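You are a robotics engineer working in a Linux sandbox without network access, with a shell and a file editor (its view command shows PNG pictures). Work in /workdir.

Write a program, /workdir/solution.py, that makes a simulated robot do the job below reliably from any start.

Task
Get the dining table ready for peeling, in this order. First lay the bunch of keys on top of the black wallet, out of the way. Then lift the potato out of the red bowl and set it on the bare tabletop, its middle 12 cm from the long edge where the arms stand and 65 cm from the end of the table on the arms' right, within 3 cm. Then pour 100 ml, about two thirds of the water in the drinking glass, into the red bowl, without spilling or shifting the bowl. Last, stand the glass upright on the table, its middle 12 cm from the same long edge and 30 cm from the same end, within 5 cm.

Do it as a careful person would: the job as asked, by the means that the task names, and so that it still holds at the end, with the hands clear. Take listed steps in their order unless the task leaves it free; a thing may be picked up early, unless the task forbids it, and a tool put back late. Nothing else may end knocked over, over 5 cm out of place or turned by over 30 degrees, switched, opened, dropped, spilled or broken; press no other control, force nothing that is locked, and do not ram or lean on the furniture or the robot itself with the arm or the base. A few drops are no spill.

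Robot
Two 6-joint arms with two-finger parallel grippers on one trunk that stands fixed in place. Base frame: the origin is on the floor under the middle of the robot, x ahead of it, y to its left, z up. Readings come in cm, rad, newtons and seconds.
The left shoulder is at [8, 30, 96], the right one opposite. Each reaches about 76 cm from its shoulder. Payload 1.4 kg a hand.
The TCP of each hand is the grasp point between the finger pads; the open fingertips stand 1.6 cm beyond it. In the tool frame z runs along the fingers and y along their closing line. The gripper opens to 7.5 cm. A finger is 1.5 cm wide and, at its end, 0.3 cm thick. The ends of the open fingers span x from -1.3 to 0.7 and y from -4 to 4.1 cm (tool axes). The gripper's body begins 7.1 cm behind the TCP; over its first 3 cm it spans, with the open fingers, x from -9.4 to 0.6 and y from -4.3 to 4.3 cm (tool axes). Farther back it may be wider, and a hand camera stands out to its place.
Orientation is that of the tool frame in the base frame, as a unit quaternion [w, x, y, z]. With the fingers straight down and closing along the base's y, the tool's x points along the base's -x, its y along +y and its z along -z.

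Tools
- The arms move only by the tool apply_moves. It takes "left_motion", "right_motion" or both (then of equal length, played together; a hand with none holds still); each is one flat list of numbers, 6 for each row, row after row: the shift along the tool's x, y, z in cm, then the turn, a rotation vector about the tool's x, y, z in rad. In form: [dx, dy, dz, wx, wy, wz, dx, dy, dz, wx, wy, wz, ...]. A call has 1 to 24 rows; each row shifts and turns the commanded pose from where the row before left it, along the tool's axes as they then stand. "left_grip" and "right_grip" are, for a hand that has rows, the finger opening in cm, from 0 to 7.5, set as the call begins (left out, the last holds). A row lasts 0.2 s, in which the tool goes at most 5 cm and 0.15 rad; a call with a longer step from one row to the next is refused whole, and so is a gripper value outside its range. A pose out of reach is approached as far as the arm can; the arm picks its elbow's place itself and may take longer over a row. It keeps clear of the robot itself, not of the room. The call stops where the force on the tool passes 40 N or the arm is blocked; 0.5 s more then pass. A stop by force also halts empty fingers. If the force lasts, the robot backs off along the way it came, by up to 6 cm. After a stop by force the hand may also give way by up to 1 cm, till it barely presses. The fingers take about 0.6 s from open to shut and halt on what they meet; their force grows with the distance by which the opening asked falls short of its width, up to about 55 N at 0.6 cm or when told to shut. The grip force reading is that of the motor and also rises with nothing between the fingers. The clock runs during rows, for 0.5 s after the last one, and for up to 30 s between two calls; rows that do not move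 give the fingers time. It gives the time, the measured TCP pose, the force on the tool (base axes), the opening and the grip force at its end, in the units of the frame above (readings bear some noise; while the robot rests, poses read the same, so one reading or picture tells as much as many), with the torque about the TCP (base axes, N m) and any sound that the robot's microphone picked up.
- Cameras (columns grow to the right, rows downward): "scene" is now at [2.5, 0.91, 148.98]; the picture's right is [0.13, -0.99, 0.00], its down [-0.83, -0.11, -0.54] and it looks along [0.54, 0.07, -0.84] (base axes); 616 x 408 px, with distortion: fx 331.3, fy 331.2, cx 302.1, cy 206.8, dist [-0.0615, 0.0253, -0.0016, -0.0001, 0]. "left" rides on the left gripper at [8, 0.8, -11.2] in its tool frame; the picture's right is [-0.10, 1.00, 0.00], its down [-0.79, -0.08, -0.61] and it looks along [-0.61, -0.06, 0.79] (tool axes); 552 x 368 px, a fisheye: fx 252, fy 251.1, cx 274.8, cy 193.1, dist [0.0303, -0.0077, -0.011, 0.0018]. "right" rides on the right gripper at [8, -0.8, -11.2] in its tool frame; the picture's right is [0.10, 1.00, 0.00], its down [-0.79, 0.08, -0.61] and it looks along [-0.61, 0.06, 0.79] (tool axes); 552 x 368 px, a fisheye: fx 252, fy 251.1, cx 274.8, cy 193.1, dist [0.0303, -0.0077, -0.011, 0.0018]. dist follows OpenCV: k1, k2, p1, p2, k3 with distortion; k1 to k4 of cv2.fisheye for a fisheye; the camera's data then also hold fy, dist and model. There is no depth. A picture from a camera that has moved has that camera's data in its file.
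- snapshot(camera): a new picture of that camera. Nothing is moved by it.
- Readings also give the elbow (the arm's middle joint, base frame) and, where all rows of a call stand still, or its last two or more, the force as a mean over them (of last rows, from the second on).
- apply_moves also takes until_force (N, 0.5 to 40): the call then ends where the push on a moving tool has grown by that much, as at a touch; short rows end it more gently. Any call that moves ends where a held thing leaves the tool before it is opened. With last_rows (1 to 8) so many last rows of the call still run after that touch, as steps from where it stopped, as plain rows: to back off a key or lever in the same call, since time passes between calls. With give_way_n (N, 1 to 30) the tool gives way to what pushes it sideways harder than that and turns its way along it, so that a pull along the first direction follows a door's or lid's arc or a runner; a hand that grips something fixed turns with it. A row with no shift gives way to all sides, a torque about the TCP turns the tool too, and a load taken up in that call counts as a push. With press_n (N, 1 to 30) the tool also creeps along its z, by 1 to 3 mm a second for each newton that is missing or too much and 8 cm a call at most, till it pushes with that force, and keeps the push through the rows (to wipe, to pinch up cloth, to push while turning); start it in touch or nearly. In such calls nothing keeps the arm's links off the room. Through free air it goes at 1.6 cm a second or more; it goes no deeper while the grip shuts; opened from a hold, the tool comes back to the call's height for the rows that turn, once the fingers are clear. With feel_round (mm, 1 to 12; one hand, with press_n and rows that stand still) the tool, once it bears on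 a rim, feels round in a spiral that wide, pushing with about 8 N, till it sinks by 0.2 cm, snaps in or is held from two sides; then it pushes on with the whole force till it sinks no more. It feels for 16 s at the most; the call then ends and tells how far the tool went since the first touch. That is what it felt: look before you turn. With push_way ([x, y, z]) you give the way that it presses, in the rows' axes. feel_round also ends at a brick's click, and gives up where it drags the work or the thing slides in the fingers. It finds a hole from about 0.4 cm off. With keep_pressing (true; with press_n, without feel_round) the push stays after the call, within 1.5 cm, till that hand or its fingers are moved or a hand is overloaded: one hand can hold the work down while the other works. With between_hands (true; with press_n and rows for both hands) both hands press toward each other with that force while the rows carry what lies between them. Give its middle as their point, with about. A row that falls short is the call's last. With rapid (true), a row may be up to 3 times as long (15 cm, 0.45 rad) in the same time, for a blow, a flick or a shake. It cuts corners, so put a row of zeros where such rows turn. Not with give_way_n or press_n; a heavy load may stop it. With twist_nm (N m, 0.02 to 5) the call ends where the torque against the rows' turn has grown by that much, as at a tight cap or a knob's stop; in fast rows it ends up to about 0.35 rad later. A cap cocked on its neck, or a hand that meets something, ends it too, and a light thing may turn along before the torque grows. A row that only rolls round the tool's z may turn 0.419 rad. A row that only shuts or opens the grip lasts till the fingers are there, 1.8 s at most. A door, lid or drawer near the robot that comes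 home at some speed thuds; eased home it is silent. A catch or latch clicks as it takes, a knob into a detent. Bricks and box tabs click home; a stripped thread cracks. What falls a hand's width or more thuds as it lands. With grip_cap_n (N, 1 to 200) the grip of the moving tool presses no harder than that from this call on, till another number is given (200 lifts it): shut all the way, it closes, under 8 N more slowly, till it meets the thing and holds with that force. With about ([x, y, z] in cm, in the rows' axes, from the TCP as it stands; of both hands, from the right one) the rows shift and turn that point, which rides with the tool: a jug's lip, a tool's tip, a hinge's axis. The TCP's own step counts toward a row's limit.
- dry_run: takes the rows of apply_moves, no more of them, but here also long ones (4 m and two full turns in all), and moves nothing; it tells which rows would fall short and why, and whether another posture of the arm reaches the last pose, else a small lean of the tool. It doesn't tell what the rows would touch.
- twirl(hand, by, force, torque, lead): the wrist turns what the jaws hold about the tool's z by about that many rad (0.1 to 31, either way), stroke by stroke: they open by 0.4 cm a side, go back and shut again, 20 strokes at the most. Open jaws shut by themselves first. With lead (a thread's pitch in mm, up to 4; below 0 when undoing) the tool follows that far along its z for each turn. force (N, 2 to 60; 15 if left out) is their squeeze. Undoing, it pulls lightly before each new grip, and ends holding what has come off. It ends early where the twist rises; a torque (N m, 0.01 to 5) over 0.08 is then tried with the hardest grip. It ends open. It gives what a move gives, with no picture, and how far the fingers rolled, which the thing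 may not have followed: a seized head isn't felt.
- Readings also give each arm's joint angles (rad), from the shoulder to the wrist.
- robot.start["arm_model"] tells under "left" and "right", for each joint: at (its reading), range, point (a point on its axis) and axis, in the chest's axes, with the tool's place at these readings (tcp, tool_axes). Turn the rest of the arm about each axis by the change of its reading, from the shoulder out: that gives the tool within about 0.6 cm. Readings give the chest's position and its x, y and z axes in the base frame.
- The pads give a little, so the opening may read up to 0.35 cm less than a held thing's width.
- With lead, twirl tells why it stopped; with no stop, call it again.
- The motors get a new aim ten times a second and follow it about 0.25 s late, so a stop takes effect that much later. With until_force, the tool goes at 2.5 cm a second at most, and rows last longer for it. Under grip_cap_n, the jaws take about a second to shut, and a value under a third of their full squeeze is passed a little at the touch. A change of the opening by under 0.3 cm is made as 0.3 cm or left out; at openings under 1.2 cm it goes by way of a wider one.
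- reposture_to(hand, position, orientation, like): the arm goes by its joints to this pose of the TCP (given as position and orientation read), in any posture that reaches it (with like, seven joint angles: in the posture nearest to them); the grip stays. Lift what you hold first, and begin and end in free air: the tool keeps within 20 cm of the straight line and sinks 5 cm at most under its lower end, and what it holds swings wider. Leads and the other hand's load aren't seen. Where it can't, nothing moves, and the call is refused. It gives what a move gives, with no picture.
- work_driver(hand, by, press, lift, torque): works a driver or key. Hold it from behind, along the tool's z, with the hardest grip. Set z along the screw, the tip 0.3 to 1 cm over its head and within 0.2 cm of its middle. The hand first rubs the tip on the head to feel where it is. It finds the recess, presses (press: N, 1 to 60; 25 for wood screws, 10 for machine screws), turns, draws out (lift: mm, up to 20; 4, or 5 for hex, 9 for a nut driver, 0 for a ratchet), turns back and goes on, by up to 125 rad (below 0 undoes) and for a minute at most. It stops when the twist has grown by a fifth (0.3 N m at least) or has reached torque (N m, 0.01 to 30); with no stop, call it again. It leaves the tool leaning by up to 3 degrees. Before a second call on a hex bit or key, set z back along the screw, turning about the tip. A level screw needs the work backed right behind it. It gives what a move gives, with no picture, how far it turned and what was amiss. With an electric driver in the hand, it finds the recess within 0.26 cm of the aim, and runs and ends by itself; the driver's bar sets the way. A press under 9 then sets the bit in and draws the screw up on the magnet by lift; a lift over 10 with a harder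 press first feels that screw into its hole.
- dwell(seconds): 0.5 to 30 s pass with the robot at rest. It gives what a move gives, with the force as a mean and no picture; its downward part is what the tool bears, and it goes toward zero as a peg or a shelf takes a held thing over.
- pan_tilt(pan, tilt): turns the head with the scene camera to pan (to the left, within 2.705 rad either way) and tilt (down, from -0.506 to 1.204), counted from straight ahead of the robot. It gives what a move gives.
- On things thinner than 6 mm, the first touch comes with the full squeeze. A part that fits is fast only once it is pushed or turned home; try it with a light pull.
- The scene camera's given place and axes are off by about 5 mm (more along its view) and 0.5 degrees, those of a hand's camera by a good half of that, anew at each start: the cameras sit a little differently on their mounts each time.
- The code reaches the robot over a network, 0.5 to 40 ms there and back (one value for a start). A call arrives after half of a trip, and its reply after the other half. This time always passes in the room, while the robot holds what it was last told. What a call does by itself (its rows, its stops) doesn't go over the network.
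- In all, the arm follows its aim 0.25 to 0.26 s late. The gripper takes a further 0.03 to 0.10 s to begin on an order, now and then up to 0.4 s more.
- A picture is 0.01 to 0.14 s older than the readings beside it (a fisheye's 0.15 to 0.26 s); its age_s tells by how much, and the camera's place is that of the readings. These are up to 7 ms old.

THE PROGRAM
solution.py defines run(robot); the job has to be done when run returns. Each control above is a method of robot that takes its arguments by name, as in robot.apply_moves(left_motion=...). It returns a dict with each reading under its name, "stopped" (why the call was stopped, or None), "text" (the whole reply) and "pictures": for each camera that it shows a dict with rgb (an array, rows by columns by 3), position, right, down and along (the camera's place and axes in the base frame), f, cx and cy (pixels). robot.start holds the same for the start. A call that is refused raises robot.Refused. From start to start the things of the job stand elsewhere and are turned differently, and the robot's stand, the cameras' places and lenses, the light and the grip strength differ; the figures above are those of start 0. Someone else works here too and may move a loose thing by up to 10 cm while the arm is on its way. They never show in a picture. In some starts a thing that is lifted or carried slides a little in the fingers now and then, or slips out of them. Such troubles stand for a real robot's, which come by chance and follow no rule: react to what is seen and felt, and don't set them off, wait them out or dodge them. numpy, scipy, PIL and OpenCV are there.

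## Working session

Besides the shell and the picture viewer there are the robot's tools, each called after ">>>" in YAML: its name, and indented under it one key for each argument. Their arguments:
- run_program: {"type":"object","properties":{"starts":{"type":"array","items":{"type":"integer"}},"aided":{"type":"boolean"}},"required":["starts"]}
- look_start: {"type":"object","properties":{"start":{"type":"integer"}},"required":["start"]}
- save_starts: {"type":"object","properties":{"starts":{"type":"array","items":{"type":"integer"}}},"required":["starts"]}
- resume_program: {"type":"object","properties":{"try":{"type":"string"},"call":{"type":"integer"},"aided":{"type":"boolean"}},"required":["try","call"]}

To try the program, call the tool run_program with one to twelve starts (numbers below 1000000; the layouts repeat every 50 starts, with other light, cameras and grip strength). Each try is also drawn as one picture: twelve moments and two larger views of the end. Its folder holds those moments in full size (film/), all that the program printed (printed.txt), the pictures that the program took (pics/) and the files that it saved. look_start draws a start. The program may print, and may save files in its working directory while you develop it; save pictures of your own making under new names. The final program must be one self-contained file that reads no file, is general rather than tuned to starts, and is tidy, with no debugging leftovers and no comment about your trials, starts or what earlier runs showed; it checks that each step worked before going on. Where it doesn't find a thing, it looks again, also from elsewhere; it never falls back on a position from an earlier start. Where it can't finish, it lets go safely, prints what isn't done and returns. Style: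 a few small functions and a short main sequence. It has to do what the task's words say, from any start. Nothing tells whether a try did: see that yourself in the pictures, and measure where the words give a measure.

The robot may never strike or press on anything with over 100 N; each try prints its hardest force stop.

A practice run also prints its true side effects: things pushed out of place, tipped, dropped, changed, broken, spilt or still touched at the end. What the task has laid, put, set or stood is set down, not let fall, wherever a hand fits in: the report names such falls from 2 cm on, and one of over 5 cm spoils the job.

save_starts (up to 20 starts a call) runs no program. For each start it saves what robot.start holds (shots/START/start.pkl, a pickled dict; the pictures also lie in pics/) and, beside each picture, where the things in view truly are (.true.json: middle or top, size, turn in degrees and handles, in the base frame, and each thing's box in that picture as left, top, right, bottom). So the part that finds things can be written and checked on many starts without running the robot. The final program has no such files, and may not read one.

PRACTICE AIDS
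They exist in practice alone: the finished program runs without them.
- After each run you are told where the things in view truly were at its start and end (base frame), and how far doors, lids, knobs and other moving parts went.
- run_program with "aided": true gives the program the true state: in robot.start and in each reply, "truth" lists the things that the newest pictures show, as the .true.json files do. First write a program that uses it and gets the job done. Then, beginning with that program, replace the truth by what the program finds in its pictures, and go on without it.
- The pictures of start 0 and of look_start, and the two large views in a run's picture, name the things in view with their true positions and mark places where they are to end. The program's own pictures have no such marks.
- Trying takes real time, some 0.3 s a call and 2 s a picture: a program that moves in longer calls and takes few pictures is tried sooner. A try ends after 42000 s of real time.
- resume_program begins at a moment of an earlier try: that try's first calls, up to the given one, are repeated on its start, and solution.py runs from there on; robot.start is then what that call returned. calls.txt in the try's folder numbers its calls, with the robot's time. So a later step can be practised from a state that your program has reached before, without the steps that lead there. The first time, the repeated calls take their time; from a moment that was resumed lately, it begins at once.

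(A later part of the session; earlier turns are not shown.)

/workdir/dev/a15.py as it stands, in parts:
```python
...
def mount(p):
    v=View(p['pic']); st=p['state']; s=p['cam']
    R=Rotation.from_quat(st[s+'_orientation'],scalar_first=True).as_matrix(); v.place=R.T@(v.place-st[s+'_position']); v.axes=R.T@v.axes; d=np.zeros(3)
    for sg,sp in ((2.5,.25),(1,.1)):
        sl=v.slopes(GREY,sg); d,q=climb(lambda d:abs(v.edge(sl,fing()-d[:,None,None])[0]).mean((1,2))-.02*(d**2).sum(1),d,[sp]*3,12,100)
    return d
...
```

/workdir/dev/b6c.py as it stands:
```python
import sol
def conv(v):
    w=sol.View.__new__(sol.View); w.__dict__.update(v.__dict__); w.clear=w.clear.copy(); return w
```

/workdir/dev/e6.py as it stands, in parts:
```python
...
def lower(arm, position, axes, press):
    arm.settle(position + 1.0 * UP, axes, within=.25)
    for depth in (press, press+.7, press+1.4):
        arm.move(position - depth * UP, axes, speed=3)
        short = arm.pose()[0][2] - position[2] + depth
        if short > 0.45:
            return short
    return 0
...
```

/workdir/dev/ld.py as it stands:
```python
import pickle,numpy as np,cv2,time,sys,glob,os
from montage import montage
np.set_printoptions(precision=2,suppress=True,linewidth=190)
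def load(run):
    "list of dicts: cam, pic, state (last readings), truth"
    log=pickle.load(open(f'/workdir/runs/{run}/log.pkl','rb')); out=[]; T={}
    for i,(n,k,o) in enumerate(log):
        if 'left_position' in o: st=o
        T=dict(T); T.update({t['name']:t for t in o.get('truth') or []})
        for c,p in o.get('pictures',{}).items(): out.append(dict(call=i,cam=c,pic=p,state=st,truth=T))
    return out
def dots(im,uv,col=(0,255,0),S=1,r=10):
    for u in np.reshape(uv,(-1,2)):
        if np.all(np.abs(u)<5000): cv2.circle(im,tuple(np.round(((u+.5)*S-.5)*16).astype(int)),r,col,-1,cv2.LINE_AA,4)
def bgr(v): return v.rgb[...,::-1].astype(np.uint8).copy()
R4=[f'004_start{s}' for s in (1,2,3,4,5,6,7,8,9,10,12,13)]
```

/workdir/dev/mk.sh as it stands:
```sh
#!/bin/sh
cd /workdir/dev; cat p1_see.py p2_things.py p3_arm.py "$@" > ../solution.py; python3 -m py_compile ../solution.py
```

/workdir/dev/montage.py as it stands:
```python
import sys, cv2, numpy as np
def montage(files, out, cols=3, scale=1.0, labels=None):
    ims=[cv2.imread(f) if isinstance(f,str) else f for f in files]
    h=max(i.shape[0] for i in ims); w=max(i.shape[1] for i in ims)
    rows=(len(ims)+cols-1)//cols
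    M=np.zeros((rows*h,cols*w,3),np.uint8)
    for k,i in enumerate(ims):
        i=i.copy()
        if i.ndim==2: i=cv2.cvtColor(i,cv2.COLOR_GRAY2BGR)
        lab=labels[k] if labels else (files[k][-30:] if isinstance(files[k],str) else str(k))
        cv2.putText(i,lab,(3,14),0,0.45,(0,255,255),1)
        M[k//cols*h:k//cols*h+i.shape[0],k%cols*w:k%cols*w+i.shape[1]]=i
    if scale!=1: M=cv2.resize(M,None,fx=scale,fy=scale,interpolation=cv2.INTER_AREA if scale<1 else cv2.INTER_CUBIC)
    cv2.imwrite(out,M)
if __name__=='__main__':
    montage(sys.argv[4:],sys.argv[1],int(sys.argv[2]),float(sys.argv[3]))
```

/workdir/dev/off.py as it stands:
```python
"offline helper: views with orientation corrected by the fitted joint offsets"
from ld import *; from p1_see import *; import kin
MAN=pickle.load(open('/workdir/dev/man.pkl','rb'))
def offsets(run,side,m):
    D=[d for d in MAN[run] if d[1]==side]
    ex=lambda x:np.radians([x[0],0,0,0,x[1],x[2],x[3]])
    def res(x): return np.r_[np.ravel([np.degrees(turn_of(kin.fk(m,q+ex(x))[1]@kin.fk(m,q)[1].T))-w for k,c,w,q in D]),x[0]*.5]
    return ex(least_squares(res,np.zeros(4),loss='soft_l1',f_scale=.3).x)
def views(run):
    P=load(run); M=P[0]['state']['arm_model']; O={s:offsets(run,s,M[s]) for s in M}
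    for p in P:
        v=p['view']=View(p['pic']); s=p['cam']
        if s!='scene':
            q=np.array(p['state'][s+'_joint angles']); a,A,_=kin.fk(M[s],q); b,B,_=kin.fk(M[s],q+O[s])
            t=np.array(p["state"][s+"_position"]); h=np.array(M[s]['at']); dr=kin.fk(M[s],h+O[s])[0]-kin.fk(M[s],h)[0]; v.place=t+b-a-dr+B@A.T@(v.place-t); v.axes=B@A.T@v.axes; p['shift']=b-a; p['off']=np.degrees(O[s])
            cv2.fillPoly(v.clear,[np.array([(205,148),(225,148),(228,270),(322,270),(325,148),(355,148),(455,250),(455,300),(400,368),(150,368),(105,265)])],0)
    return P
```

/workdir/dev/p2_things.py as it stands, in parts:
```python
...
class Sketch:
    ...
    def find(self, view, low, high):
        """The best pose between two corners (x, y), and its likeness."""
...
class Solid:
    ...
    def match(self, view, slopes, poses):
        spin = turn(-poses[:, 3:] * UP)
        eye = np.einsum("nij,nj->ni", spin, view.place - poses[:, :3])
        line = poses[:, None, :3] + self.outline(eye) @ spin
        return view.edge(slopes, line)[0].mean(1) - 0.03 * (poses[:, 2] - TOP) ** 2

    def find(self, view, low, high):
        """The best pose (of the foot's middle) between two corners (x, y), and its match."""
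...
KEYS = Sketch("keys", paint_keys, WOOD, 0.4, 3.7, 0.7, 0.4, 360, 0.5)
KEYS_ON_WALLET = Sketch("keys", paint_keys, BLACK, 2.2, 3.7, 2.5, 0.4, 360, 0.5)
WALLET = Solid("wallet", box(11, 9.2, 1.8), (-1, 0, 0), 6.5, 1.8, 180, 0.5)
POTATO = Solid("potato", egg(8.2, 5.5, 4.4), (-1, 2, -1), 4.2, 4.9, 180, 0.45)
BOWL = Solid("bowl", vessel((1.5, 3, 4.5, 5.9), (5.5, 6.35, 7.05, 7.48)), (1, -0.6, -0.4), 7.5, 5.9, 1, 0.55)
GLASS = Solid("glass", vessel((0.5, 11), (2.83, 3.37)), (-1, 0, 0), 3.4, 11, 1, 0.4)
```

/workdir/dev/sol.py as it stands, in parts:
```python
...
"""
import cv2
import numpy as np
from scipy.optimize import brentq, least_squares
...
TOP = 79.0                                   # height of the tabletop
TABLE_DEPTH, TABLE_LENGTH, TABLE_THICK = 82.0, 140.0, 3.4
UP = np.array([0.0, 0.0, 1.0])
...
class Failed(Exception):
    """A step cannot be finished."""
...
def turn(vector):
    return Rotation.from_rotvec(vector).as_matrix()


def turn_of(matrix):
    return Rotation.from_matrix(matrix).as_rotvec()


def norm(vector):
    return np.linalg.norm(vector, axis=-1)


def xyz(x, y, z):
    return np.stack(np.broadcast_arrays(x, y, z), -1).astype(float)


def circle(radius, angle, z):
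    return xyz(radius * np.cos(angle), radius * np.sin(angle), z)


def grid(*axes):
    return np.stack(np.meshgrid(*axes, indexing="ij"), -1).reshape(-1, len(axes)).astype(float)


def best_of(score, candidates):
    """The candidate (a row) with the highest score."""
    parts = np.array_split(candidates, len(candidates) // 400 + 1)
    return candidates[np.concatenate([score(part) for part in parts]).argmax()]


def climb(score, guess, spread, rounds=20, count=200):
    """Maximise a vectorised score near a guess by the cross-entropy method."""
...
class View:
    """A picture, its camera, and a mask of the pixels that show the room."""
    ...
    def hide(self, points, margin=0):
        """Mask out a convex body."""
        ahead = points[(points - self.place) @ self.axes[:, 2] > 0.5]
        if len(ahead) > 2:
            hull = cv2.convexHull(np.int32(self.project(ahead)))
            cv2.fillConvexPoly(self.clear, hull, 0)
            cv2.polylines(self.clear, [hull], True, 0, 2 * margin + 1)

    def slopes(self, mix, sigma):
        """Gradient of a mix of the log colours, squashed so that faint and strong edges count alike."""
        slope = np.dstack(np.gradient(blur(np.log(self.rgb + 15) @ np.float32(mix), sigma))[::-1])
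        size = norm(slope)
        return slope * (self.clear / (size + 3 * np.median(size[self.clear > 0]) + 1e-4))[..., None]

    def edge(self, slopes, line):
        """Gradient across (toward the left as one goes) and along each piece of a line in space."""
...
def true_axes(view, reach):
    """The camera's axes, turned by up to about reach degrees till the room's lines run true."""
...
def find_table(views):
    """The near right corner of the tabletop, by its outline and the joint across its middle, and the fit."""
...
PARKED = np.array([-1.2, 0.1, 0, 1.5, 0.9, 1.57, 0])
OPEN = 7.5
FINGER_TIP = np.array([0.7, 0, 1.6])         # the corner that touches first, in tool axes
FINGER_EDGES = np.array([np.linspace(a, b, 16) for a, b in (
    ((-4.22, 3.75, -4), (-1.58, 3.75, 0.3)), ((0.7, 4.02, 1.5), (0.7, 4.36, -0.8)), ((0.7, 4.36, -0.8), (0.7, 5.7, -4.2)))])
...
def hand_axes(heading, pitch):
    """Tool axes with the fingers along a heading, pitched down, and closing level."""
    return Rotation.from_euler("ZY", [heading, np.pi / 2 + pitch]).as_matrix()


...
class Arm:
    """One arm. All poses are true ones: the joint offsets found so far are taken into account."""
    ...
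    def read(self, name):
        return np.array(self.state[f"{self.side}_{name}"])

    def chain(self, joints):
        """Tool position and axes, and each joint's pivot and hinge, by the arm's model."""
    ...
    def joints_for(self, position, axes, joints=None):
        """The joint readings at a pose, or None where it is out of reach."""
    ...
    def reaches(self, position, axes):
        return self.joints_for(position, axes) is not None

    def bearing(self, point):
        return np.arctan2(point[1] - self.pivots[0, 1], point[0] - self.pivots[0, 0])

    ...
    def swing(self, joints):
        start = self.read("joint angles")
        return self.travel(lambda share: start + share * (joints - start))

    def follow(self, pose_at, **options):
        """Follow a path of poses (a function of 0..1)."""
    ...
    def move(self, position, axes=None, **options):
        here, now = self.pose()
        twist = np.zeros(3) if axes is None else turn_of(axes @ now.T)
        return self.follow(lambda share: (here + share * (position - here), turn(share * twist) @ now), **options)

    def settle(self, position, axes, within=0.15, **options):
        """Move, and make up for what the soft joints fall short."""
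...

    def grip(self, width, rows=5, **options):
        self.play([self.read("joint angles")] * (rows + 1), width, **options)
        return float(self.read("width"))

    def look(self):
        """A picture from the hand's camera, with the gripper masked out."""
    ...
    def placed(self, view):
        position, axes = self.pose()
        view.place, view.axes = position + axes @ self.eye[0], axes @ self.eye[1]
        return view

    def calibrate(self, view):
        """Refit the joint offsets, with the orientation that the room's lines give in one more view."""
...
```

View /tmp/m.png

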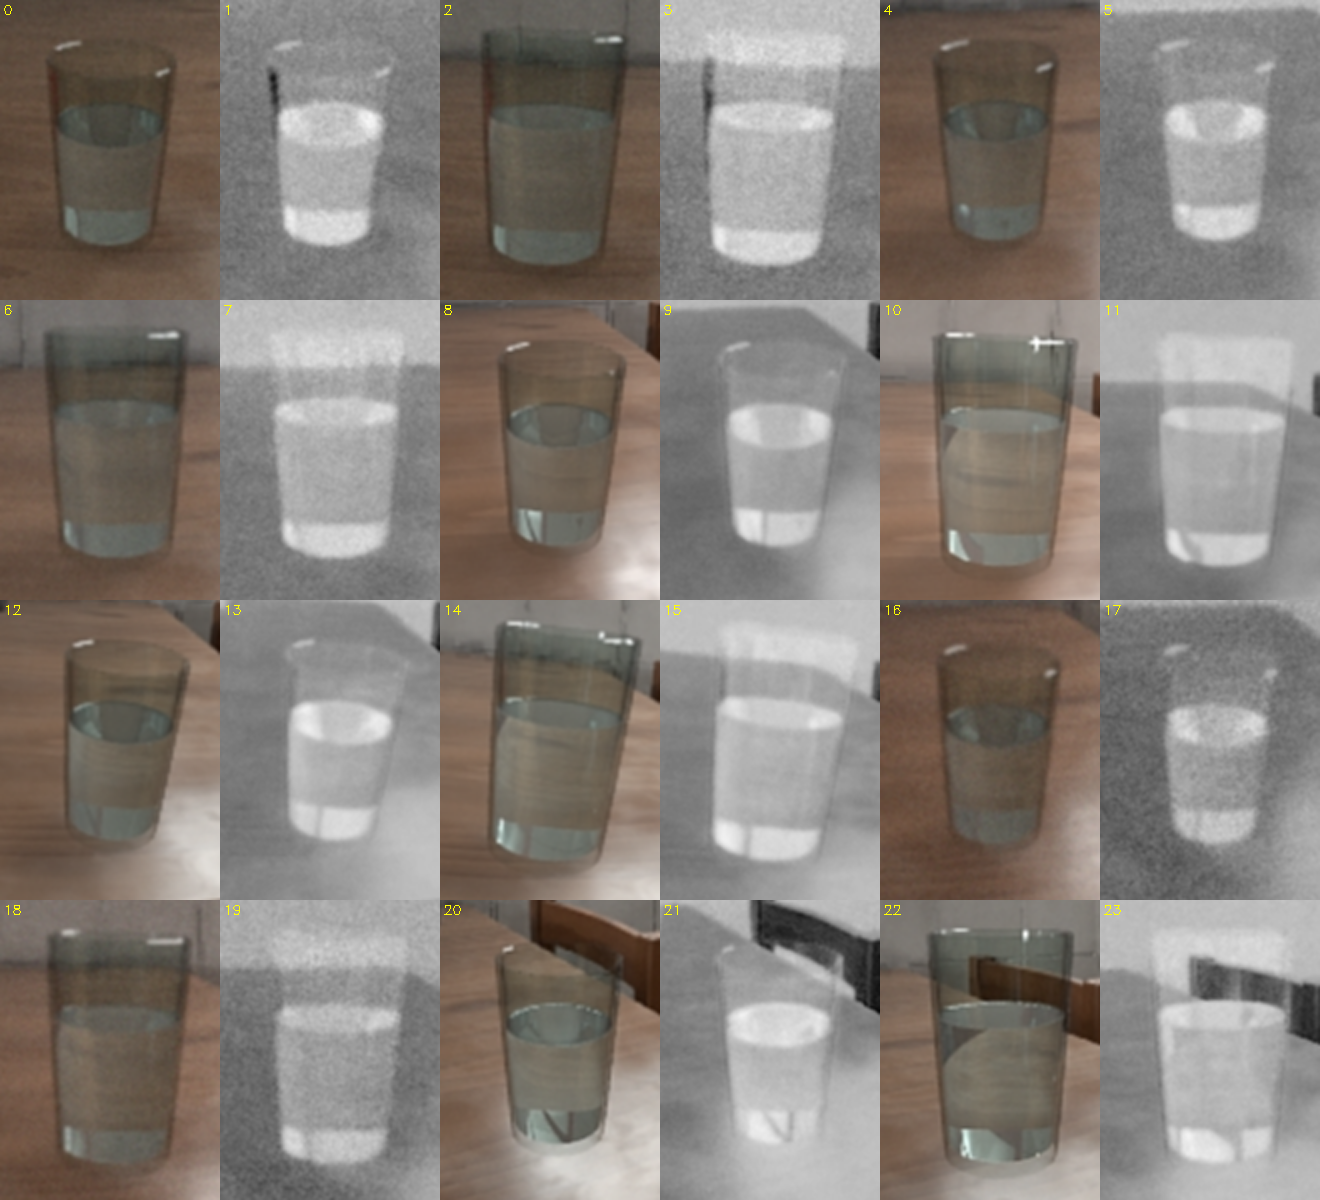

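```bash
cd /workdir/dev; cat > b9.py <<'E'
from off import *; import sol
from b6c import conv
def inner(z): return 2.83+(z-.5)*(.54/10.5)-.27
for run in R4:
    P=views(run); g=np.array(P[19]['truth']['glass']['centre']); o=[]
    for i in (19,20,21):
        v=conv(P[i]['view']); f,q=sol.GLASS.find(v,g[:2]-2,g[:2]+2); e=v.place-f[:3]; b=np.arctan2(e[1],e[0])
        sl=v.slopes((-1,0.5,0.5),1.0); z=np.arange(0,10.5,.02)[:,None]
        near=v.edge(sl,f[:3]+circle(inner(z),b+np.linspace(-1.2,1.2,16),z))[0].mean(1)
        far=v.edge(sl,f[:3]+circle(inner(z),b+np.pi+np.linspace(-1.2,1.2,16),z))[0].mean(1); z=z[:,0]
        hi=z>3; lo=z<1.5
        o.append('near %.2f(%.2f) far %.2f(%.2f) both %.2f floor %.2f(%.2f) d %.2f'%(z[hi][near[hi].argmax()],near[hi].max(),z[hi][far[hi].argmax()],far[hi].max(),z[hi][(near+far)[hi].argmax()],z[lo][near[lo].argmax()],near[lo].max(),z[hi][(near+far)[hi].argmax()]-z[lo][near[lo].argmax()]))
    print(run[4:].ljust(8),' | '.join(o))
E
python3 b9.py
```

```text
start1   near 7.32(0.59) far 7.34(0.76) both 7.34 floor 0.82(0.82) d 6.52 | near 10.30(0.64) far 7.60(0.72) both 7.58 floor 1.06(0.82) d 6.52 | near 5.84(0.39) far 6.68(0.20) both 5.80 floor 0.80(0.79) d 5.00
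start2   near 7.30(0.62) far 7.36(0.75) both 7.32 floor 0.86(0.82) d 6.46 | near 10.16(0.65) far 7.68(0.73) both 7.66 floor 1.10(0.83) d 6.56 | near 5.28(0.47) far 6.90(0.37) both 5.22 floor 0.78(0.81) d 4.44
start3   near 7.26(0.74) far 7.34(0.83) both 7.32 floor 0.84(0.83) d 6.48 | near 7.40(0.73) far 7.48(0.82) both 7.42 floor 0.88(0.88) d 6.54 | near 4.92(0.49) far 7.10(0.46) both 4.98 floor 0.78(0.86) d 4.20
start4   near 7.32(0.74) far 7.36(0.82) both 7.34 floor 0.90(0.80) d 6.44 | near 7.58(0.75) far 7.62(0.83) both 7.60 floor 1.10(0.85) d 6.50 | near 5.68(0.51) far 7.00(0.44) both 3.36 floor 0.88(0.84) d 2.48
start5   near 7.36(0.60) far 7.38(0.69) both 7.36 floor 0.86(0.71) d 6.50 | near 7.58(0.61) far 7.60(0.68) both 7.58 floor 1.06(0.75) d 6.52 | near 5.06(0.42) far 7.04(0.21) both 5.16 floor 0.80(0.73) d 4.36
start6   near 7.22(0.74) far 7.36(0.83) both 7.28 floor 0.58(0.26) d 6.70 | near 7.22(0.67) far 7.36(0.90) both 7.26 floor 0.88(0.58) d 6.38 | near 5.16(0.32) far 7.10(0.41) both 3.12 floor 0.88(0.78) d 2.24
start7   near 7.18(0.73) far 7.30(0.82) both 7.24 floor 1.04(0.44) d 6.20 | near 7.72(0.72) far 7.80(0.83) both 7.76 floor 1.26(0.70) d 6.50 | near 6.32(0.38) far 7.28(0.24) both 6.64 floor 0.80(0.83) d 5.84
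start8   near 7.30(0.70) far 7.36(0.81) both 7.32 floor 0.90(0.83) d 6.42 | near 10.44(0.69) far 7.64(0.78) both 7.62 floor 1.16(0.85) d 6.46 | near 5.44(0.54) far 7.02(0.40) both 5.48 floor 0.84(0.84) d 4.64
start9   near 7.36(0.75) far 7.42(0.83) both 7.38 floor 0.98(0.85) d 6.40 | near 7.12(0.73) far 7.18(0.81) both 7.16 floor 0.78(0.86) d 6.38 | near 5.08(0.49) far 6.84(0.38) both 5.06 floor 0.72(0.86) d 4.34
start10  near 7.16(0.72) far 7.24(0.85) both 7.22 floor 0.80(0.88) d 6.42 | near 7.12(0.70) far 7.12(0.81) both 7.12 floor 0.64(0.88) d 6.48 | near 5.16(0.59) far 6.86(0.43) both 5.18 floor 0.74(0.87) d 4.44
start12  near 7.18(0.64) far 7.22(0.75) both 7.20 floor 0.72(0.80) d 6.48 | near 10.24(0.63) far 7.72(0.68) both 7.70 floor 1.18(0.79) d 6.52 | near 5.82(0.40) far 7.28(0.18) both 5.70 floor 0.86(0.78) d 4.84
start13  near 8.06(0.65) far 8.08(0.80) both 8.06 floor 1.48(0.36) d 6.58 | near 7.58(0.61) far 7.64(0.78) both 7.62 floor 1.12(0.58) d 6.50 | near 5.80(0.37) far 6.84(0.19) both 3.66 floor 0.94(0.72) d 2.72
```

```bash
cd /workdir/dev
cat > t1.py <<'E'
from ld import *; from sol import *
st=pickle.load(open('../shots/1/start.pkl','rb'))
class Rb: start=st
rad=np.radians
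for side in ('left','right'):
    a=Arm(Rb,side); print(side,a.chain(PARKED)[0],a.limits.T)
a=Arm(Rb,'right')
for p,h,pi in (((62,-20,96),10,45),((60,-50,96),-20,25),((36,-26,103),0,40),((58,0,96),30,42)):
    q=a.joints_for(np.array(p,float),hand_axes(rad(h),rad(pi))); print(p,q,[a.chain(q+s*(PARKED-q))[0].round(0).tolist() for s in np.linspace(0,1,6)])
for z in (85,90,96,100):
  for pi in (15,20,25,30,35,42,48):
    r=[r for r in np.arange(20,80,.5) if a.reaches(xyz(6+r,-30,z),hand_axes(0,rad(pi)))]; print(z,pi,r[0],r[-1],end=' | ')
  print()
E
python3 t1.py; sed -n 1,60p e2.py
```

```text
left [ 20.58  67.42 105.67] [[-2.58 -1.54  0.    0.03 -1.54  0.03 -2.06]
 [ 3.02  2.06  0.    3.05  1.54  3.11  2.06]]
right [ 20.57 -67.43 105.67] [[-2.58 -1.54  0.    0.03 -1.54  0.03 -2.06]
 [ 3.02  2.06  0.    3.05  1.54  3.11  2.06]]
(62, -20, 96) [0.18 0.64 0.   1.21 0.5  1.57 0.  ] [[62.0, -20.0, 96.0], [60.0, -35.0, 98.0], [53.0, -49.0, 101.0], [44.0, -59.0, 103.0], [32.0, -65.0, 104.0], [21.0, -67.0, 106.0]]
(60, -50, 96) [-0.36  0.48  0.    1.71 -0.18  1.56 -0.  ] [[60.0, -50.0, 96.0], [54.0, -58.0, 98.0], [46.0, -63.0, 100.0], [38.0, -67.0, 102.0], [29.0, -68.0, 104.0], [21.0, -67.0, 106.0]]
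(36, -26, 103) [ 0.2  -0.48  0.    2.19  0.57  1.72  0.13] [[36.0, -26.0, 103.0], [38.0, -34.0, 104.0], [37.0, -43.0, 105.0], [34.0, -52.0, 106.0], [29.0, -61.0, 106.0], [21.0, -67.0, 106.0]]
(58, 0, 96) [ 0.52  0.74  0.    1.07  0.49  1.57 -0.  ] [[58.0, -0.0, 96.0], [62.0, -20.0, 99.0], [58.0, -39.0, 101.0], [49.0, -54.0, 103.0], [35.0, -64.0, 104.0], [21.0, -67.0, 106.0]]
85 15 35.0 75.5 | 85 20 32.5 74.5 | 85 25 31.0 73.0 | 85 30 29.0 72.0 | 85 35 26.5 70.0 | 85 42 21.5 67.5 | 85 48 20.0 65.5 | 
90 15 32.5 75.5 | 90 20 30.5 74.0 | 90 25 27.0 72.5 | 90 30 20.0 71.0 | 90 35 20.0 69.5 | 90 42 20.0 66.5 | 90 48 20.0 64.0 | 
96 15 22.0 74.5 | 96 20 20.0 73.0 | 96 25 20.0 71.5 | 96 30 20.0 69.5 | 96 35 20.0 67.5 | 96 42 20.0 64.5 | 96 48 20.0 62.0 | 
100 15 20.0 73.5 | 100 20 20.0 72.0 | 100 25 20.0 70.0 | 100 30 20.0 68.0 | 100 35 20.0 66.0 | 100 42 20.0 62.5 | 100 48 20.0 60.0 | 
def run(robot):
    robot=Rec(robot)
    try: main(robot)
    finally: robot.save()
def main(robot):
    Arm.err=lambda *a:None
    T={t['name']:t for t in robot.start['truth']}
    L,R=Arm(robot,'left'),Arm(robot,'right')
    def snap(c):
        if c!='scene': robot.dwell(seconds=.5)
        T.update({t['name']:t for t in robot.snapshot(camera=c)['truth']})
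    for a in (L,R):
        a.joint(np.array([-1.2,.1,0,1.5,.9,1.57,0]))
    for pan,tilt in ((0,.3),(-.5,.95),(.35,.95),(0,.85)):
        robot.pan_tilt(pan=pan,tilt=tilt); snap('scene')
    k=np.array(T['bunch of keys']['centre'])
    for h,d in ((4,12),(2,6),(2,2)):
        Q=tool(L.bearing(k),45)
        L.goto(k+[0,0,h]-Q[:,2]*d,Q); snap('left')
    snap('scene')
    k=np.array(T['wallet']['centre']); Q=tool(L.bearing(k),45)
    L.line(L.pose()[0]+[-3,0,5],L.pose()[1])
    L.line(k-Q[:,2]*8,Q); snap('left')
    L.line(k-Q[:,2]*20,Q)
    L.joint(np.array([-1.2,.1,0,1.5,.9,1.57,0]))
    k=np.array(T['potato']['centre'])
    R.goto([35,-25,105],tool(0,50))
    for d in (18,10):
        Q=tool(R.bearing(k),45)
        R.goto(k-Q[:,2]*d,Q); snap('right')
    R.line(k+[-10,0,18],Q)
    for a in (0,40,75):
        R.line(k+[0,-8,19],Rot.from_euler('x',-a,degrees=True).as_matrix()@tool(0,25)); snap('right')
    snap('scene')
    R.line([42,-25,102],tool(0,40)); snap('scene')
    k=np.array(T['glass']['centre'])
    for pitch,d in ((45,16),(35,12),(27,9)):
        Q=tool(R.bearing(k),pitch)
        R.line(k-Q[:,2]*d,Q); snap('right')
    snap('scene')
```

```bash
cd /workdir/dev; cat >> p2_things.py <<'E'


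# ---------------------------------------------------------------- the water

GLASS_FLOOR = 0.85
WATER = (-1, 0.5, 0.5)                       # the colour mix that water raises


def bore(height):
    """The glass's inner radius."""
    return 2.51 + 0.0514 * height


def water_level(view, pose):
    """The height of the water's surface over the standing glass's foot, and how clearly it shows."""
    dark, cool = view.slopes(GLASS.mix, 1.0), view.slopes(WATER, 1.0)
    eye = view.place - pose[:3]
    around = np.arctan2(eye[1], eye[0]) + np.linspace(-1.2, 5.1, 40)

    def ring(fits, height, angles):
        return view.edge(cool, fits[:, None, :3] + circle(bore(height), angles, height))[0].mean(1)

    def score(fits):
        return (2 * GLASS.match(view, dark, fits[:, :4]) + ring(fits, GLASS_FLOOR, around[:16])
                + ring(fits, fits[:, 4:], around))

    fit = best_of(score, grid(*pose[:, None], np.arange(1.8, 10, 0.05)))
    fit = climb(score, fit, [0.2, 0.2, 0.2, 0.01, 0.15])[0]
    return fit[4], ring(fit[None], fit[4], around)[0]


def water_held(level, tilt=0.0):
    """The ml in the glass under a surface that meets its low side at that level."""
    edges = np.linspace(GLASS_FLOOR, level, 201)
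    heights = (edges[1:] + edges[:-1]) / 2
    dry = np.clip((bore(level) - (level - heights) / np.tan(tilt + 1e-6)) / bore(heights), -1, 1)
    return np.diff(edges) @ (bore(heights) ** 2 * (np.arccos(dry) - dry * np.sqrt(1 - dry * dry)))


def tilt_to_keep(water):
    """The tilt at which so many ml stay in the glass."""
    return brentq(lambda tilt: water_held(GLASS.height, tilt) - max(water, 1), 0, np.pi / 2)
E
python3 - <<'E'
s=open('p3_arm.py').read()
s=s.replace('''    def grip(self, width, rows=5, **options):''','''    def within_reach(self, position, axes):
        """The position, drawn in toward the shoulder as far as need be."""
        for back in range(15):
            if self.reaches(position - circle(back - 0.5, self.bearing(position), 0), axes):
                return position - circle(back, self.bearing(position), 0)
        raise Failed(f"the {self.side} arm does not reach far enough")

    def rise(self, height, **options):
        """Go up to a height over the table, if the hand is lower."""
        here, axes = self.pose()
        if here[2] < TOP + height - 1:
            return self.move(self.within_reach(xyz(*here[:2], TOP + height), axes), **options)

    def fly(self, position, axes):
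        """Go to a pose; if it is not near, by way of a height that clears all the things."""
        if norm((position - self.pose()[0])[:2]) > 8:
            self.rise(CLEAR)
            self.swing(self.joints_for(self.within_reach(xyz(*position[:2], max(position[2], TOP + CLEAR)), axes), axes))
        if self.move(self.within_reach(position, axes), axes):
            raise Failed(f"the {self.side} arm is blocked")

    def park(self):
        if norm(self.read("joint angles") - PARKED) > 0.2:
            self.rise(CLEAR)
            self.swing(PARKED)

    def touch_down(self, position, axes, press):
        """Go down till the hand, or what it holds, bears on something. Returns how far the aim lies below."""
        self.settle(position + UP, axes, within=0.25, speed=5)
        for depth in (press, press + 0.7, press + 1.4):
            self.move(position - depth * UP, axes, speed=3)
            short = self.pose()[0][2] - position[2] + depth
            if short > 0.45:
                return short
        raise Failed("nothing is felt under the hand")

    def grip(self, width, rows=5, **options):''')
s=s.replace('OPEN = 7.5\n','OPEN = 7.5\nCLEAR = 18.0                                 # at this height over the table the hand clears everything\n')
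open('p3_arm.py','w').write(s)
s=open('p1_see.py').read()
s=s.replace('import cv2\n','import copy\n\nimport cv2\n',1)
open('p1_see.py','w').write(s)
E
cat > p4_job.py <<'E'
# ---------------------------------------------------------------- the scene

HEAD_AIMS = ((0.0, 0.3), (0.35, 0.95), (-0.5, 0.95), (0.0, 0.85))
HAND_HULL = np.concatenate([np.linspace(a, b, 5) * [1, side, 1] for side in (1, -1) for a, b in (
    ((0.7, 4.1, 1.6), (0.7, 6.3, -6)), ((0.7, 6.3, -7), (0.7, 0, -7)), ((3, 3.5, -9), (10.2, 3.5, -12.3)),
    ((10.2, 0, -12.3), (4, 3.5, -24)))])


class Scene:
    """The two arms, the table, and where each thing was last seen."""

    def __init__(self, robot):
        self.robot, self.left, self.right = robot, Arm(robot, "left"), Arm(robot, "right")
        self.corner, self.head_lean, self.head_drop = None, np.eye(3), 0.0
        self.poses, self.water_at_first, self.water = {}, None, None

    def head_view(self, pan, tilt):
        self.robot.pan_tilt(pan=pan, tilt=tilt)
        self.robot.dwell(seconds=0.5)
        view = View(self.robot.snapshot(camera="scene")["pictures"]["scene"])
        view.place, view.axes = view.place - self.head_drop * UP, view.axes @ self.head_lean
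        return view

    def measure_table(self):
        """Find the table's corner, and with it the errors of the head camera's mount."""
        views = [self.head_view(*aim) for aim in HEAD_AIMS]
        lean = turn(np.median([turn_of(view.axes.T @ true_axes(view, 3)) for view in views], 0))
        for view in views:
            view.axes = view.axes @ lean
        corner, fit = find_table(views)
        if fit < 0.2:
            raise Failed("the table is not in sight")
        self.corner, self.head_lean, self.head_drop = corner[:2], lean, corner[2] - TOP

    def find(self, view, thing, near=None, within=100):
        """Look for a thing on the part of the table that the arms reach. Returns its pose, or None."""
        low, high = self.corner + 1, np.array([82, self.corner[1] + TABLE_LENGTH - 1])
        if near is not None:
            low, high = np.maximum(low, near[:2] - within), np.minimum(high, near[:2] + within)
        pose, score = thing.find(view, low, high)
        return pose if score > thing.sure else None

    def survey(self):
        """Park the arms, and find all the things with the head camera."""
        self.left.park()
        self.right.park()
        if self.corner is None:
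            self.measure_table()
        self.poses, things = {}, (BOWL, POTATO, WALLET, KEYS, GLASS)
        for aim in HEAD_AIMS[:0:-1]:
            view = self.head_view(*aim)
            for thing in things:
                if thing is KEYS and WALLET in self.poses:
                    self.note(KEYS, self.find(view, KEYS_ON_WALLET, self.poses[WALLET], 5))
                if thing is GLASS:
                    self.hide_things(view, (WALLET, BOWL))
                if thing not in self.poses:
                    self.note(thing, self.find(view, thing))
            if len(self.poses) == len(things):
                return
        raise Failed("not found: " + ", ".join(thing.name for thing in things if thing not in self.poses))

    def note(self, thing, pose):
        if pose is not None:
            self.poses[thing] = pose

    def hide_things(self, view, things, margin=2):
        for thing in set(things) & set(self.poses):
            rim = circle(thing.radius + 0.3, np.arange(0, 6.3, 0.3), np.array([[0], [thing.height]]))
            view.hide(self.place(thing) + rim.reshape(-1, 3), margin)

    def place(self, thing):
        return xyz(*self.poses[thing][:2], TOP)

    def apart(self, thing, point):
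        return norm(self.poses[thing][:2] - point[:2])

    def goal(self, from_edge, from_end):
        return xyz(*(self.corner + [from_edge, from_end]), TOP)

    def wake(self, arm):
        """Before its first use, an arm looks at the room from two poses to learn its joint offsets."""
        out = np.sign(arm.pivots[0, 1])
        for x, y, heading, pitch in ((36, 26, 0, 0.7), (38, 20, -0.44, 0.87))[len(arm.sightings):]:
            arm.swing(arm.joints_for(xyz(x, out * y, TOP + 24), hand_axes(out * heading, pitch)))
            arm.calibrate(arm.look())

    def hand_view(self, arm, held=0):
        """A picture from the hand, with a held thing of some radius masked out; it also refines the offsets."""
        view = arm.look()
        if held:
            view.hide(arm.pose()[0] + held * Rotation.create_group("I").apply(UP))
        room = copy.deepcopy(view)
        self.hide_things(room, self.poses, 6)
        arm.calibrate(room)
        return arm.placed(view)

    def track(self, view, thing):
        """Find a thing again in a view from the hand. Returns how far it is from where it was."""
        pose = self.find(view, thing, self.poses[thing], 13)
        if pose is None:
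            raise Failed(f"the hand's camera does not find the {thing.name}")
        moved, self.poses[thing] = self.apart(thing, pose), pose
        return moved

    def crowding(self, points, ignored):
        """A cost for points that come near the things."""
        cost = 0
        for thing in set(self.poses) - set(ignored):
            offsets = points - self.place(thing)
            gap = np.maximum(norm(offsets[:, :2]) - thing.radius, offsets[:, 2] - thing.height).min()
            cost += 3 * max(0, 2 - gap) ** 2
        return cost

    def choose(self, arm, options, ignored):
        """Of some (cost, position, axes), the cheapest pose that the arm reaches with room round the hand."""
        options = sorted(options, key=lambda o: o[0] + self.crowding(o[1] + HAND_HULL @ o[2].T, ignored))
        for _, position, axes in options:
            if all(arm.reaches(position + circle(0.8, arm.bearing(position), up), axes) for up in (-2, 4)):
                return position, axes
        raise Failed(f"the {arm.side} arm does not reach far enough")

    def close_in(self, arm, thing, plan, back, up):
        """Hover behind a planned pose and look, till the thing is seen where it was. Returns the pose and view."""
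        for _ in range(5):
            position, axes = plan()
            arm.fly(position - circle(back, heading_of(axes), -up), axes)
            view = self.hand_view(arm)
            if self.track(view, thing) < 2:
                return *plan(), view
        raise Failed(f"the {thing.name} will not hold still")


def heading_of(axes):
    return np.arctan2(-axes[0, 1], axes[1, 1])


def pitch_of(axes):
    return -np.arcsin(axes[2, 2])


def off_line(angle):
    """The angle between two lines, within a quarter turn."""
    return (angle + np.pi / 2) % np.pi - np.pi / 2


def check_hold(arm, thing, least):
    if arm.read("width") < least or arm.read("gripper_force") < 2:
        raise Failed(f"the {thing.name} is not in the hand")


def set_down(arm, position, axes):
    """Lower what the hand holds till it stands, take the weight of the arm off it, and open."""
    short = arm.touch_down(position, axes, 0.7)
    arm.move(arm.pose()[0] + (short - 0.3) * UP, speed=3)
    arm.grip(min(OPEN, arm.read("width") + 2.5))


# ---------------------------------------------------------------- the keys

KEY_GRIPS = np.radians([20, 68, 112])        # angles from the fingers to the bunch at which it sits firm


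def keys_grasp(scene, arm):
    keys, yaw = scene.place(KEYS), scene.poses[KEYS][3]
    options = []
    for aside, pitch in np.radians(grid(np.arange(-60, 61, 4), [42, 38])):
        axes = hand_axes(arm.bearing(keys) + aside, pitch)
        skew = abs(off_line(yaw - heading_of(axes) - KEY_GRIPS)).min()
        options.append((min(30 * skew ** 2, 4) + 0.7 * aside ** 2 - 8 * pitch,
                        keys - circle(1, yaw, 0) - axes @ FINGER_TIP, axes))
    return scene.choose(arm, options, [KEYS])


def keys_landing(scene, arm, keys_in_hand, grasp_pitch):
    wallet = scene.place(WALLET) + WALLET.height * UP
    options = []
    for aside, flatter, short in grid(np.arange(-0.4, 0.5, 0.2), [0, 0.05, 0.1], [0, 1, 2]):
        axes = hand_axes(arm.bearing(wallet) + aside, grasp_pitch - flatter)
        options.append((aside ** 2 + 10 * flatter + short ** 2,
                        wallet - circle(short, arm.bearing(wallet), 0) - axes @ keys_in_hand, axes))
    return scene.choose(arm, options, [KEYS, WALLET])


def lay_keys(scene):
    arm = scene.left
    scene.wake(arm)
    position, axes, _ = scene.close_in(arm, KEYS, lambda: keys_grasp(scene, arm), 5, 11)
    arm.move(position + 4 * UP, axes)
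    arm.touch_down(position, axes, 0.9)
    arm.grip(0, 4, grip_cap_n=8)
    arm.grip(0, 3, grip_cap_n=25)
    keys_in_hand, pitch = axes.T @ (scene.place(KEYS) - position), pitch_of(axes)
    arm.move(arm.pose()[0] + 5.5 * UP, speed=4)
    for back in (10, 5):
        check_hold(arm, KEYS, 0.1)
        position, axes = keys_landing(scene, arm, keys_in_hand, pitch)
        arm.move(position - circle(back, heading_of(axes), -2.5), axes, speed=8)
        scene.track(scene.hand_view(arm, held=4.5), WALLET)
    position, axes = keys_landing(scene, arm, keys_in_hand, pitch)
    arm.move(position + 2.3 * UP, axes, speed=8)
    check_hold(arm, KEYS, 0.1)
    set_down(arm, position, axes)
    arm.move(arm.pose()[0] + 5 * UP, speed=5)


def keys_are_laid(scene):
    return scene.apart(KEYS, scene.place(WALLET)) < 3.3


# ---------------------------------------------------------------- the potato

POTATO_GOAL = (12, 65)
POTATO_GRIP = 2.8                            # height of the grasp over the potato's underside
BOWL_FLOOR = 0.5


def potato_in_bowl(scene):
    return scene.apart(POTATO, scene.place(BOWL)) < BOWL.radius


def potato_grasp(scene, arm, potato, yaw, ignored):
    along = arm.bearing(potato) + off_line(yaw - arm.bearing(potato))
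    options = [(20 * aside ** 2 - 8 * pitch, potato + POTATO_GRIP * UP, hand_axes(along + aside, pitch))
               for aside, pitch in np.radians(grid(np.arange(-20, 21, 5), [46, 42, 38]))]
    return scene.choose(arm, options, ignored)


def pick_potato(scene, arm):
    """The head camera shows how the potato lies in the bowl, the hand's camera just where the bowl is."""
    guide, floor = (BOWL, BOWL_FLOOR) if potato_in_bowl(scene) else (POTATO, 0)
    offset, yaw, seen = scene.place(POTATO) - scene.place(guide), scene.poses[POTATO][3], scene.place(guide)
    offset -= circle(1.5 * floor, np.arctan2(seen[1], seen[0]), 0)

    def plan():
        if scene.apart(guide, seen) > 3:
            raise Failed(f"the {guide.name} has been moved")
        return potato_grasp(scene, arm, scene.place(guide) + offset + floor * UP, yaw, [POTATO, guide])

    position, axes, _ = scene.close_in(arm, guide, plan, 8, 11)
    arm.settle(position - 5 * axes[:, 2], axes)
    if arm.settle(position, axes, within=0.3, speed=5):
        raise Failed("the fingers do not get round the potato")
    arm.grip(0, 6, grip_cap_n=25)
    return pitch_of(axes)


def potato_landing(scene, arm, grasp_pitch):
    goal, options = scene.goal(*POTATO_GOAL), []
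    for aside, flatter, x, y in grid(np.arange(-0.6, 0.7, 0.15), [0, 0.07], [-1, 0, 1], [-1, 0, 1]):
        axes = hand_axes(arm.bearing(goal) + aside, grasp_pitch - flatter)
        options.append((aside ** 2 + 10 * flatter + x * x + y * y, goal + [x, y, POTATO_GRIP], axes))
    return scene.choose(arm, options, [POTATO])


def move_potato(scene):
    arm = scene.right
    scene.wake(arm)
    pitch = pick_potato(scene, arm)
    height = POTATO_GRIP + (BOWL.height + 2 if potato_in_bowl(scene) else 3.5)
    arm.rise(height, speed=5)
    check_hold(arm, POTATO, 3.5)
    position, axes = potato_landing(scene, arm, pitch)
    arm.move(arm.within_reach(xyz(*position[:2], TOP + height), axes), axes, speed=8)
    check_hold(arm, POTATO, 3.5)
    set_down(arm, position, axes)
    arm.move(arm.pose()[0] - 6 * axes[:, 2], speed=5)


def potato_is_set(scene):
    return not potato_in_bowl(scene) and scene.apart(POTATO, scene.goal(*POTATO_GOAL)) < 2.2


# ---------------------------------------------------------------- the glass

POUR, POUR_SHORT = 100.0, 10.0               # ml to pour, and the shortfall that calls for more
GLASS_GOAL = (12, 30)
GLASS_GRIP = 6.2                             # height of the grasp over the glass's foot


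def glass_grasp(scene, arm):
    glass = scene.place(GLASS)
    options = [(2 * aside ** 2 + 10 * abs(pitch - 0.47), glass + GLASS_GRIP * UP,
                hand_axes(arm.bearing(glass) + aside, pitch))
               for aside, pitch in grid(np.arange(-0.9, 1, 0.1), [0.47, 0.42, 0.37])]
    return scene.choose(arm, options, [GLASS])


def gauge_water(scene, arm):
    """Look down on the standing glass, and note how much water it holds."""
    for back, up in ((11, 10), (10, 8), (13, 12)):
        view = scene.close_in(arm, GLASS, lambda: glass_grasp(scene, arm), back, up)[2]
        level, clearness = water_level(view, scene.poses[GLASS])
        if clearness > 0.35:
            scene.water = water_held(level)
            scene.water_at_first = scene.water_at_first or scene.water
            return
    raise Failed("the water's surface does not show")


def pick_glass(scene, arm):
    """Take the glass from the side. Returns its foot and its axes, both in tool axes."""
    position, axes, _ = scene.close_in(arm, GLASS, lambda: glass_grasp(scene, arm), 9, 3)
    arm.settle(position - circle(5.5, heading_of(axes), 0), axes)
    if arm.settle(position, axes, within=0.3, speed=5):
        raise Failed("the fingers do not get round the glass")
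    arm.grip(0, 6, grip_cap_n=35)
    check_hold(arm, GLASS, 5)
    position, axes = arm.pose()
    foot = axes.T @ (scene.place(GLASS) - position) * [1, 0, 1]
    arm.move(position + 3 * UP, speed=4)
    return foot, axes.T @ turn(heading_of(axes) * UP)


def pouring_pose(bowl, heading, tilt, foot, glass_axes):
    """The hand's pose with the glass tilted to the left, and its lip over the bowl, short of the middle."""
    tilted = turn(heading * UP) @ turn([-tilt, 0, 0])
    height = BOWL.height + 3 + max(0, (GLASS.height - 2) * np.cos(tilt) - 2 * np.sin(tilt))
    height = max(height, 2 + GLASS.height * np.cos(tilt))
    lip = bowl + circle(-2 - 5 * np.cos(tilt) ** 4, heading + np.pi / 2, height)
    axes = tilted @ glass_axes.T
    return lip - tilted @ [0, GLASS.radius, GLASS.height] - axes @ foot, axes


def pour(scene, arm, foot, glass_axes):
    first, last = tilt_to_keep(scene.water) - 0.12, tilt_to_keep(scene.water_at_first - POUR)
    heading = arm.bearing(scene.place(BOWL)) - 0.15

    def pose(tilt):
        return pouring_pose(scene.place(BOWL), heading, tilt, foot, glass_axes)

    def tip(start, end, spin):
        if arm.follow(lambda share: pose(start + share * (end - start)), spin=spin, speed=6):
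            raise Failed("the pouring is disturbed")

    position, axes = pose(0)
    arm.rise(position[2] - TOP, speed=5)
    arm.move(position - circle(8, heading, 0), axes, speed=8, spin=0.25)
    scene.track(scene.hand_view(arm, held=5), BOWL)
    arm.move(*pose(0), speed=8)
    check_hold(arm, GLASS, 5)
    tip(0, first, 0.25)
    arm.settle(*pose(first))
    tip(first, last - 0.03, 0.07)
    arm.settle(*pose(last), within=0.08, spin=0.05)
    scene.robot.dwell(seconds=3)
    tip(last, 0, 0.3)


def stand_glass(scene, arm, foot, glass_axes):
    goal, options = scene.goal(*GLASS_GOAL), []
    for aside, x, y in grid(np.arange(-0.6, 0.7, 0.15), np.arange(-3, 3.1, 1.5), np.arange(-3, 3.1, 1.5)):
        axes = turn((arm.bearing(goal) + aside) * UP) @ glass_axes.T
        options.append((aside ** 2 + 0.3 * (x * x + y * y), goal + [x, y, 0] - axes @ foot, axes))
    position, axes = scene.choose(arm, options, [GLASS])
    arm.move(xyz(*position[:2], arm.pose()[0][2]), axes, speed=8, spin=0.25)
    check_hold(arm, GLASS, 5)
    set_down(arm, position, axes)
    scene.poses[GLASS] = np.r_[position + axes @ foot, 0]
    arm.move(arm.pose()[0] - circle(9, heading_of(axes), -2), speed=5)


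def pour_and_stand(scene):
    arm = scene.right
    scene.wake(arm)
    gauge_water(scene, arm)
    hold = pick_glass(scene, arm)
    if not water_is_poured(scene):
        pour(scene, arm, *hold)
    stand_glass(scene, arm, *hold)
    gauge_water(scene, arm)


def water_is_poured(scene):
    return scene.water is not None and scene.water_at_first - scene.water > POUR - POUR_SHORT


def glass_is_stood(scene):
    return scene.apart(GLASS, scene.goal(*GLASS_GOAL)) < 4.2


# ---------------------------------------------------------------- the job

STEPS = (("lay the keys on the wallet", lay_keys, keys_are_laid),
         ("set the potato on the table", move_potato, potato_is_set),
         ("pour the water into the bowl", pour_and_stand, water_is_poured),
         ("stand the glass in its place", pour_and_stand, glass_is_stood))


def let_go(arm):
    """Open the hand and draw it back."""
    arm.grip(OPEN)
    here, axes = arm.pose()
    if here[2] < TOP + CLEAR:
        arm.move(here - 6 * axes[:, 2], speed=5)


def run(robot):
    scene, left_to_do = Scene(robot), STEPS
    for _ in range(12):
        try:
            scene.survey()
            left_to_do = [step for step in STEPS if not step[2](scene)]
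            if not left_to_do:
                print("The table is ready.")
                return
            left_to_do[0][1](scene)
        except Failed as trouble:
            print("Trying again:", trouble)
            let_go(scene.left)
            let_go(scene.right)
    print("Not done:", "; ".join(step[0] for step in left_to_do))
E
cat > dbg.py <<'E'


import pickle,time as _t
np.set_printoptions(precision=2,suppress=True,linewidth=170)
NAMES={'keys':'bunch of keys'}
class Rec:
    def __init__(s,robot):
        s.r=robot; s.log=[('start',{},robot.start)]; s.start=robot.start; s.Refused=robot.Refused; s.truth={}; s.note(robot.start); s.views=[]
    def note(s,o): s.truth.update({t['name']:t for t in o.get('truth') or []})
    def __getattr__(s,n):
        def f(**k):
            o=getattr(s.r,n)(**k); s.log.append((n,k,o)); s.note(o)
            if o.get('stopped'): print('   [call',len(s.log)-1,'stopped:',o['stopped'],']')
            if 'sound' in o.get('text','').lower(): print('   [call',len(s.log)-1,[l for l in o['text'].split('\n') if 'sound' in l.lower()],']')
            return o
        return f
    def save(s): pickle.dump(s.log,open('log.pkl','wb')); pickle.dump(s.views,open('views.pkl','wb'))
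REC=[None]
def N(): return len(REC[0].log)-1
def show(a,tag=''):
    p,R=a.pose(); print(N(),tag,a.side,'t',a.state['time'],'at',p,'ypr',Rotation.from_matrix(R@hand_axes(0,0).T).as_euler('ZYX',degrees=True),'w',a.read('width'),a.read('gripper_force'))
def keep(view,tag):
    d=dict(view.__dict__); d['rgb']=np.uint8(d['rgb']); d['clear']=np.uint8(d['clear']); REC[0].views.append((N(),tag,d,dict(REC[0].truth)))
def _wrapfind(cls):
    f=cls.find
    def g(s,view,lo,hi):
        p,q=f(s,view,lo,hi); t=REC[0].truth.get(NAMES.get(s.name,s.name))
        e=np.r_[p[:2]-t['centre'][:2],p[2]-79,(np.degrees(p[3])-t['yaw']+90)%180-90] if t else p
        if view.fisheye or q<s.sure+.15 and s is not KEYS_ON_WALLET or (t and q>s.sure and norm(e[:2])>1.2): print(N(),'  hand' if view.fisheye else '  head',s.name,'q %.2f'%q,e,'at',p[:2])
        if view.fisheye or s is BOWL: keep(view,s.name)
        return p,q
    cls.find=g
_wrapfind(Sketch); _wrapfind(Solid)
def _trace(name,after):
    f=globals()[name]
    def g(*a,**k):
        o=f(*a,**k); after(o,*a); return o
    globals()[name]=g
_trace('water_level',lambda o,*a:print(N(),'  level %.2f q %.2f ml %.1f'%(*o,water_held(o[0]))))
_trace('find_table',lambda o,*a:print(N(),'table',o[0]-(np.array(REC[0].truth['dining table']['top'])-[41,70,0] if REC[0].truth else 0),'%.2f'%o[1]))
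_trace('check_hold',lambda o,arm,t,*a:show(arm,'hold '+t.name))
_trace('set_down',lambda o,arm,*a:show(arm,'set down'))
_run=run
def run(robot):
    robot=REC[0]=Rec(robot); t=_t.process_time()
    try: _run(robot)
    finally: robot.save(); print('calls',N(),'cpu %.0f'%(_t.process_time()-t))
E
printf '\n\n' >> p3_arm.py; ./mk.sh p4_job.py dbg.py; cat p1_see.py p2_things.py p3_arm.py p4_job.py > sol.py
cat > b9.py <<'E'
from off import *; import sol
from b6c import conv
for run in R4:
    P=views(run); g=np.array(P[19]['truth']['glass']['centre']); o=[]
    for i in (19,20):
        v=conv(P[i]['view']); f,q=sol.GLASS.find(v,g[:2]-2,g[:2]+2); l,q=sol.water_level(v,f); o.append('%.2f q%.2f %.1f ml'%(l,q,sol.water_held(l)))
    print(run[4:].ljust(8),' | '.join(o))
print([(v,round(np.degrees(sol.tilt_to_keep(v)),1)) for v in (200,150,100,70,60,50,40,30,10)])
E
python3 b9.py
```

```text
start1   7.35 q0.70 151.4 ml | 7.51 q0.67 155.5 ml
start2   7.32 q0.71 150.7 ml | 7.57 q0.69 157.1 ml
start3   7.33 q0.79 150.7 ml | 7.42 q0.78 153.1 ml
start4   7.35 q0.79 151.2 ml | 7.53 q0.79 156.1 ml
start5   7.38 q0.65 152.2 ml | 7.54 q0.65 156.3 ml
start6   7.28 q0.77 149.6 ml | 7.24 q0.77 148.5 ml
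start7   7.20 q0.76 147.5 ml | 7.64 q0.74 158.9 ml
start8   7.32 q0.76 150.7 ml | 7.55 q0.74 156.6 ml
start9   7.34 q0.80 151.0 ml | 7.19 q0.77 147.0 ml
start10  7.26 q0.79 148.9 ml | 7.17 q0.76 146.8 ml
start12  7.27 q0.71 149.1 ml | 7.58 q0.64 157.4 ml
start13  7.28 q0.73 149.6 ml | 7.54 q0.69 156.4 ml
[(200, np.float64(31.4)), (150, np.float64(51.1)), (100, np.float64(62.7)), (70, np.float64(68.3)), (60, np.float64(70.2)), (50, np.float64(72.2)), (40, np.float64(74.4)), (30, np.float64(76.7)), (10, np.float64(82.1))]
```

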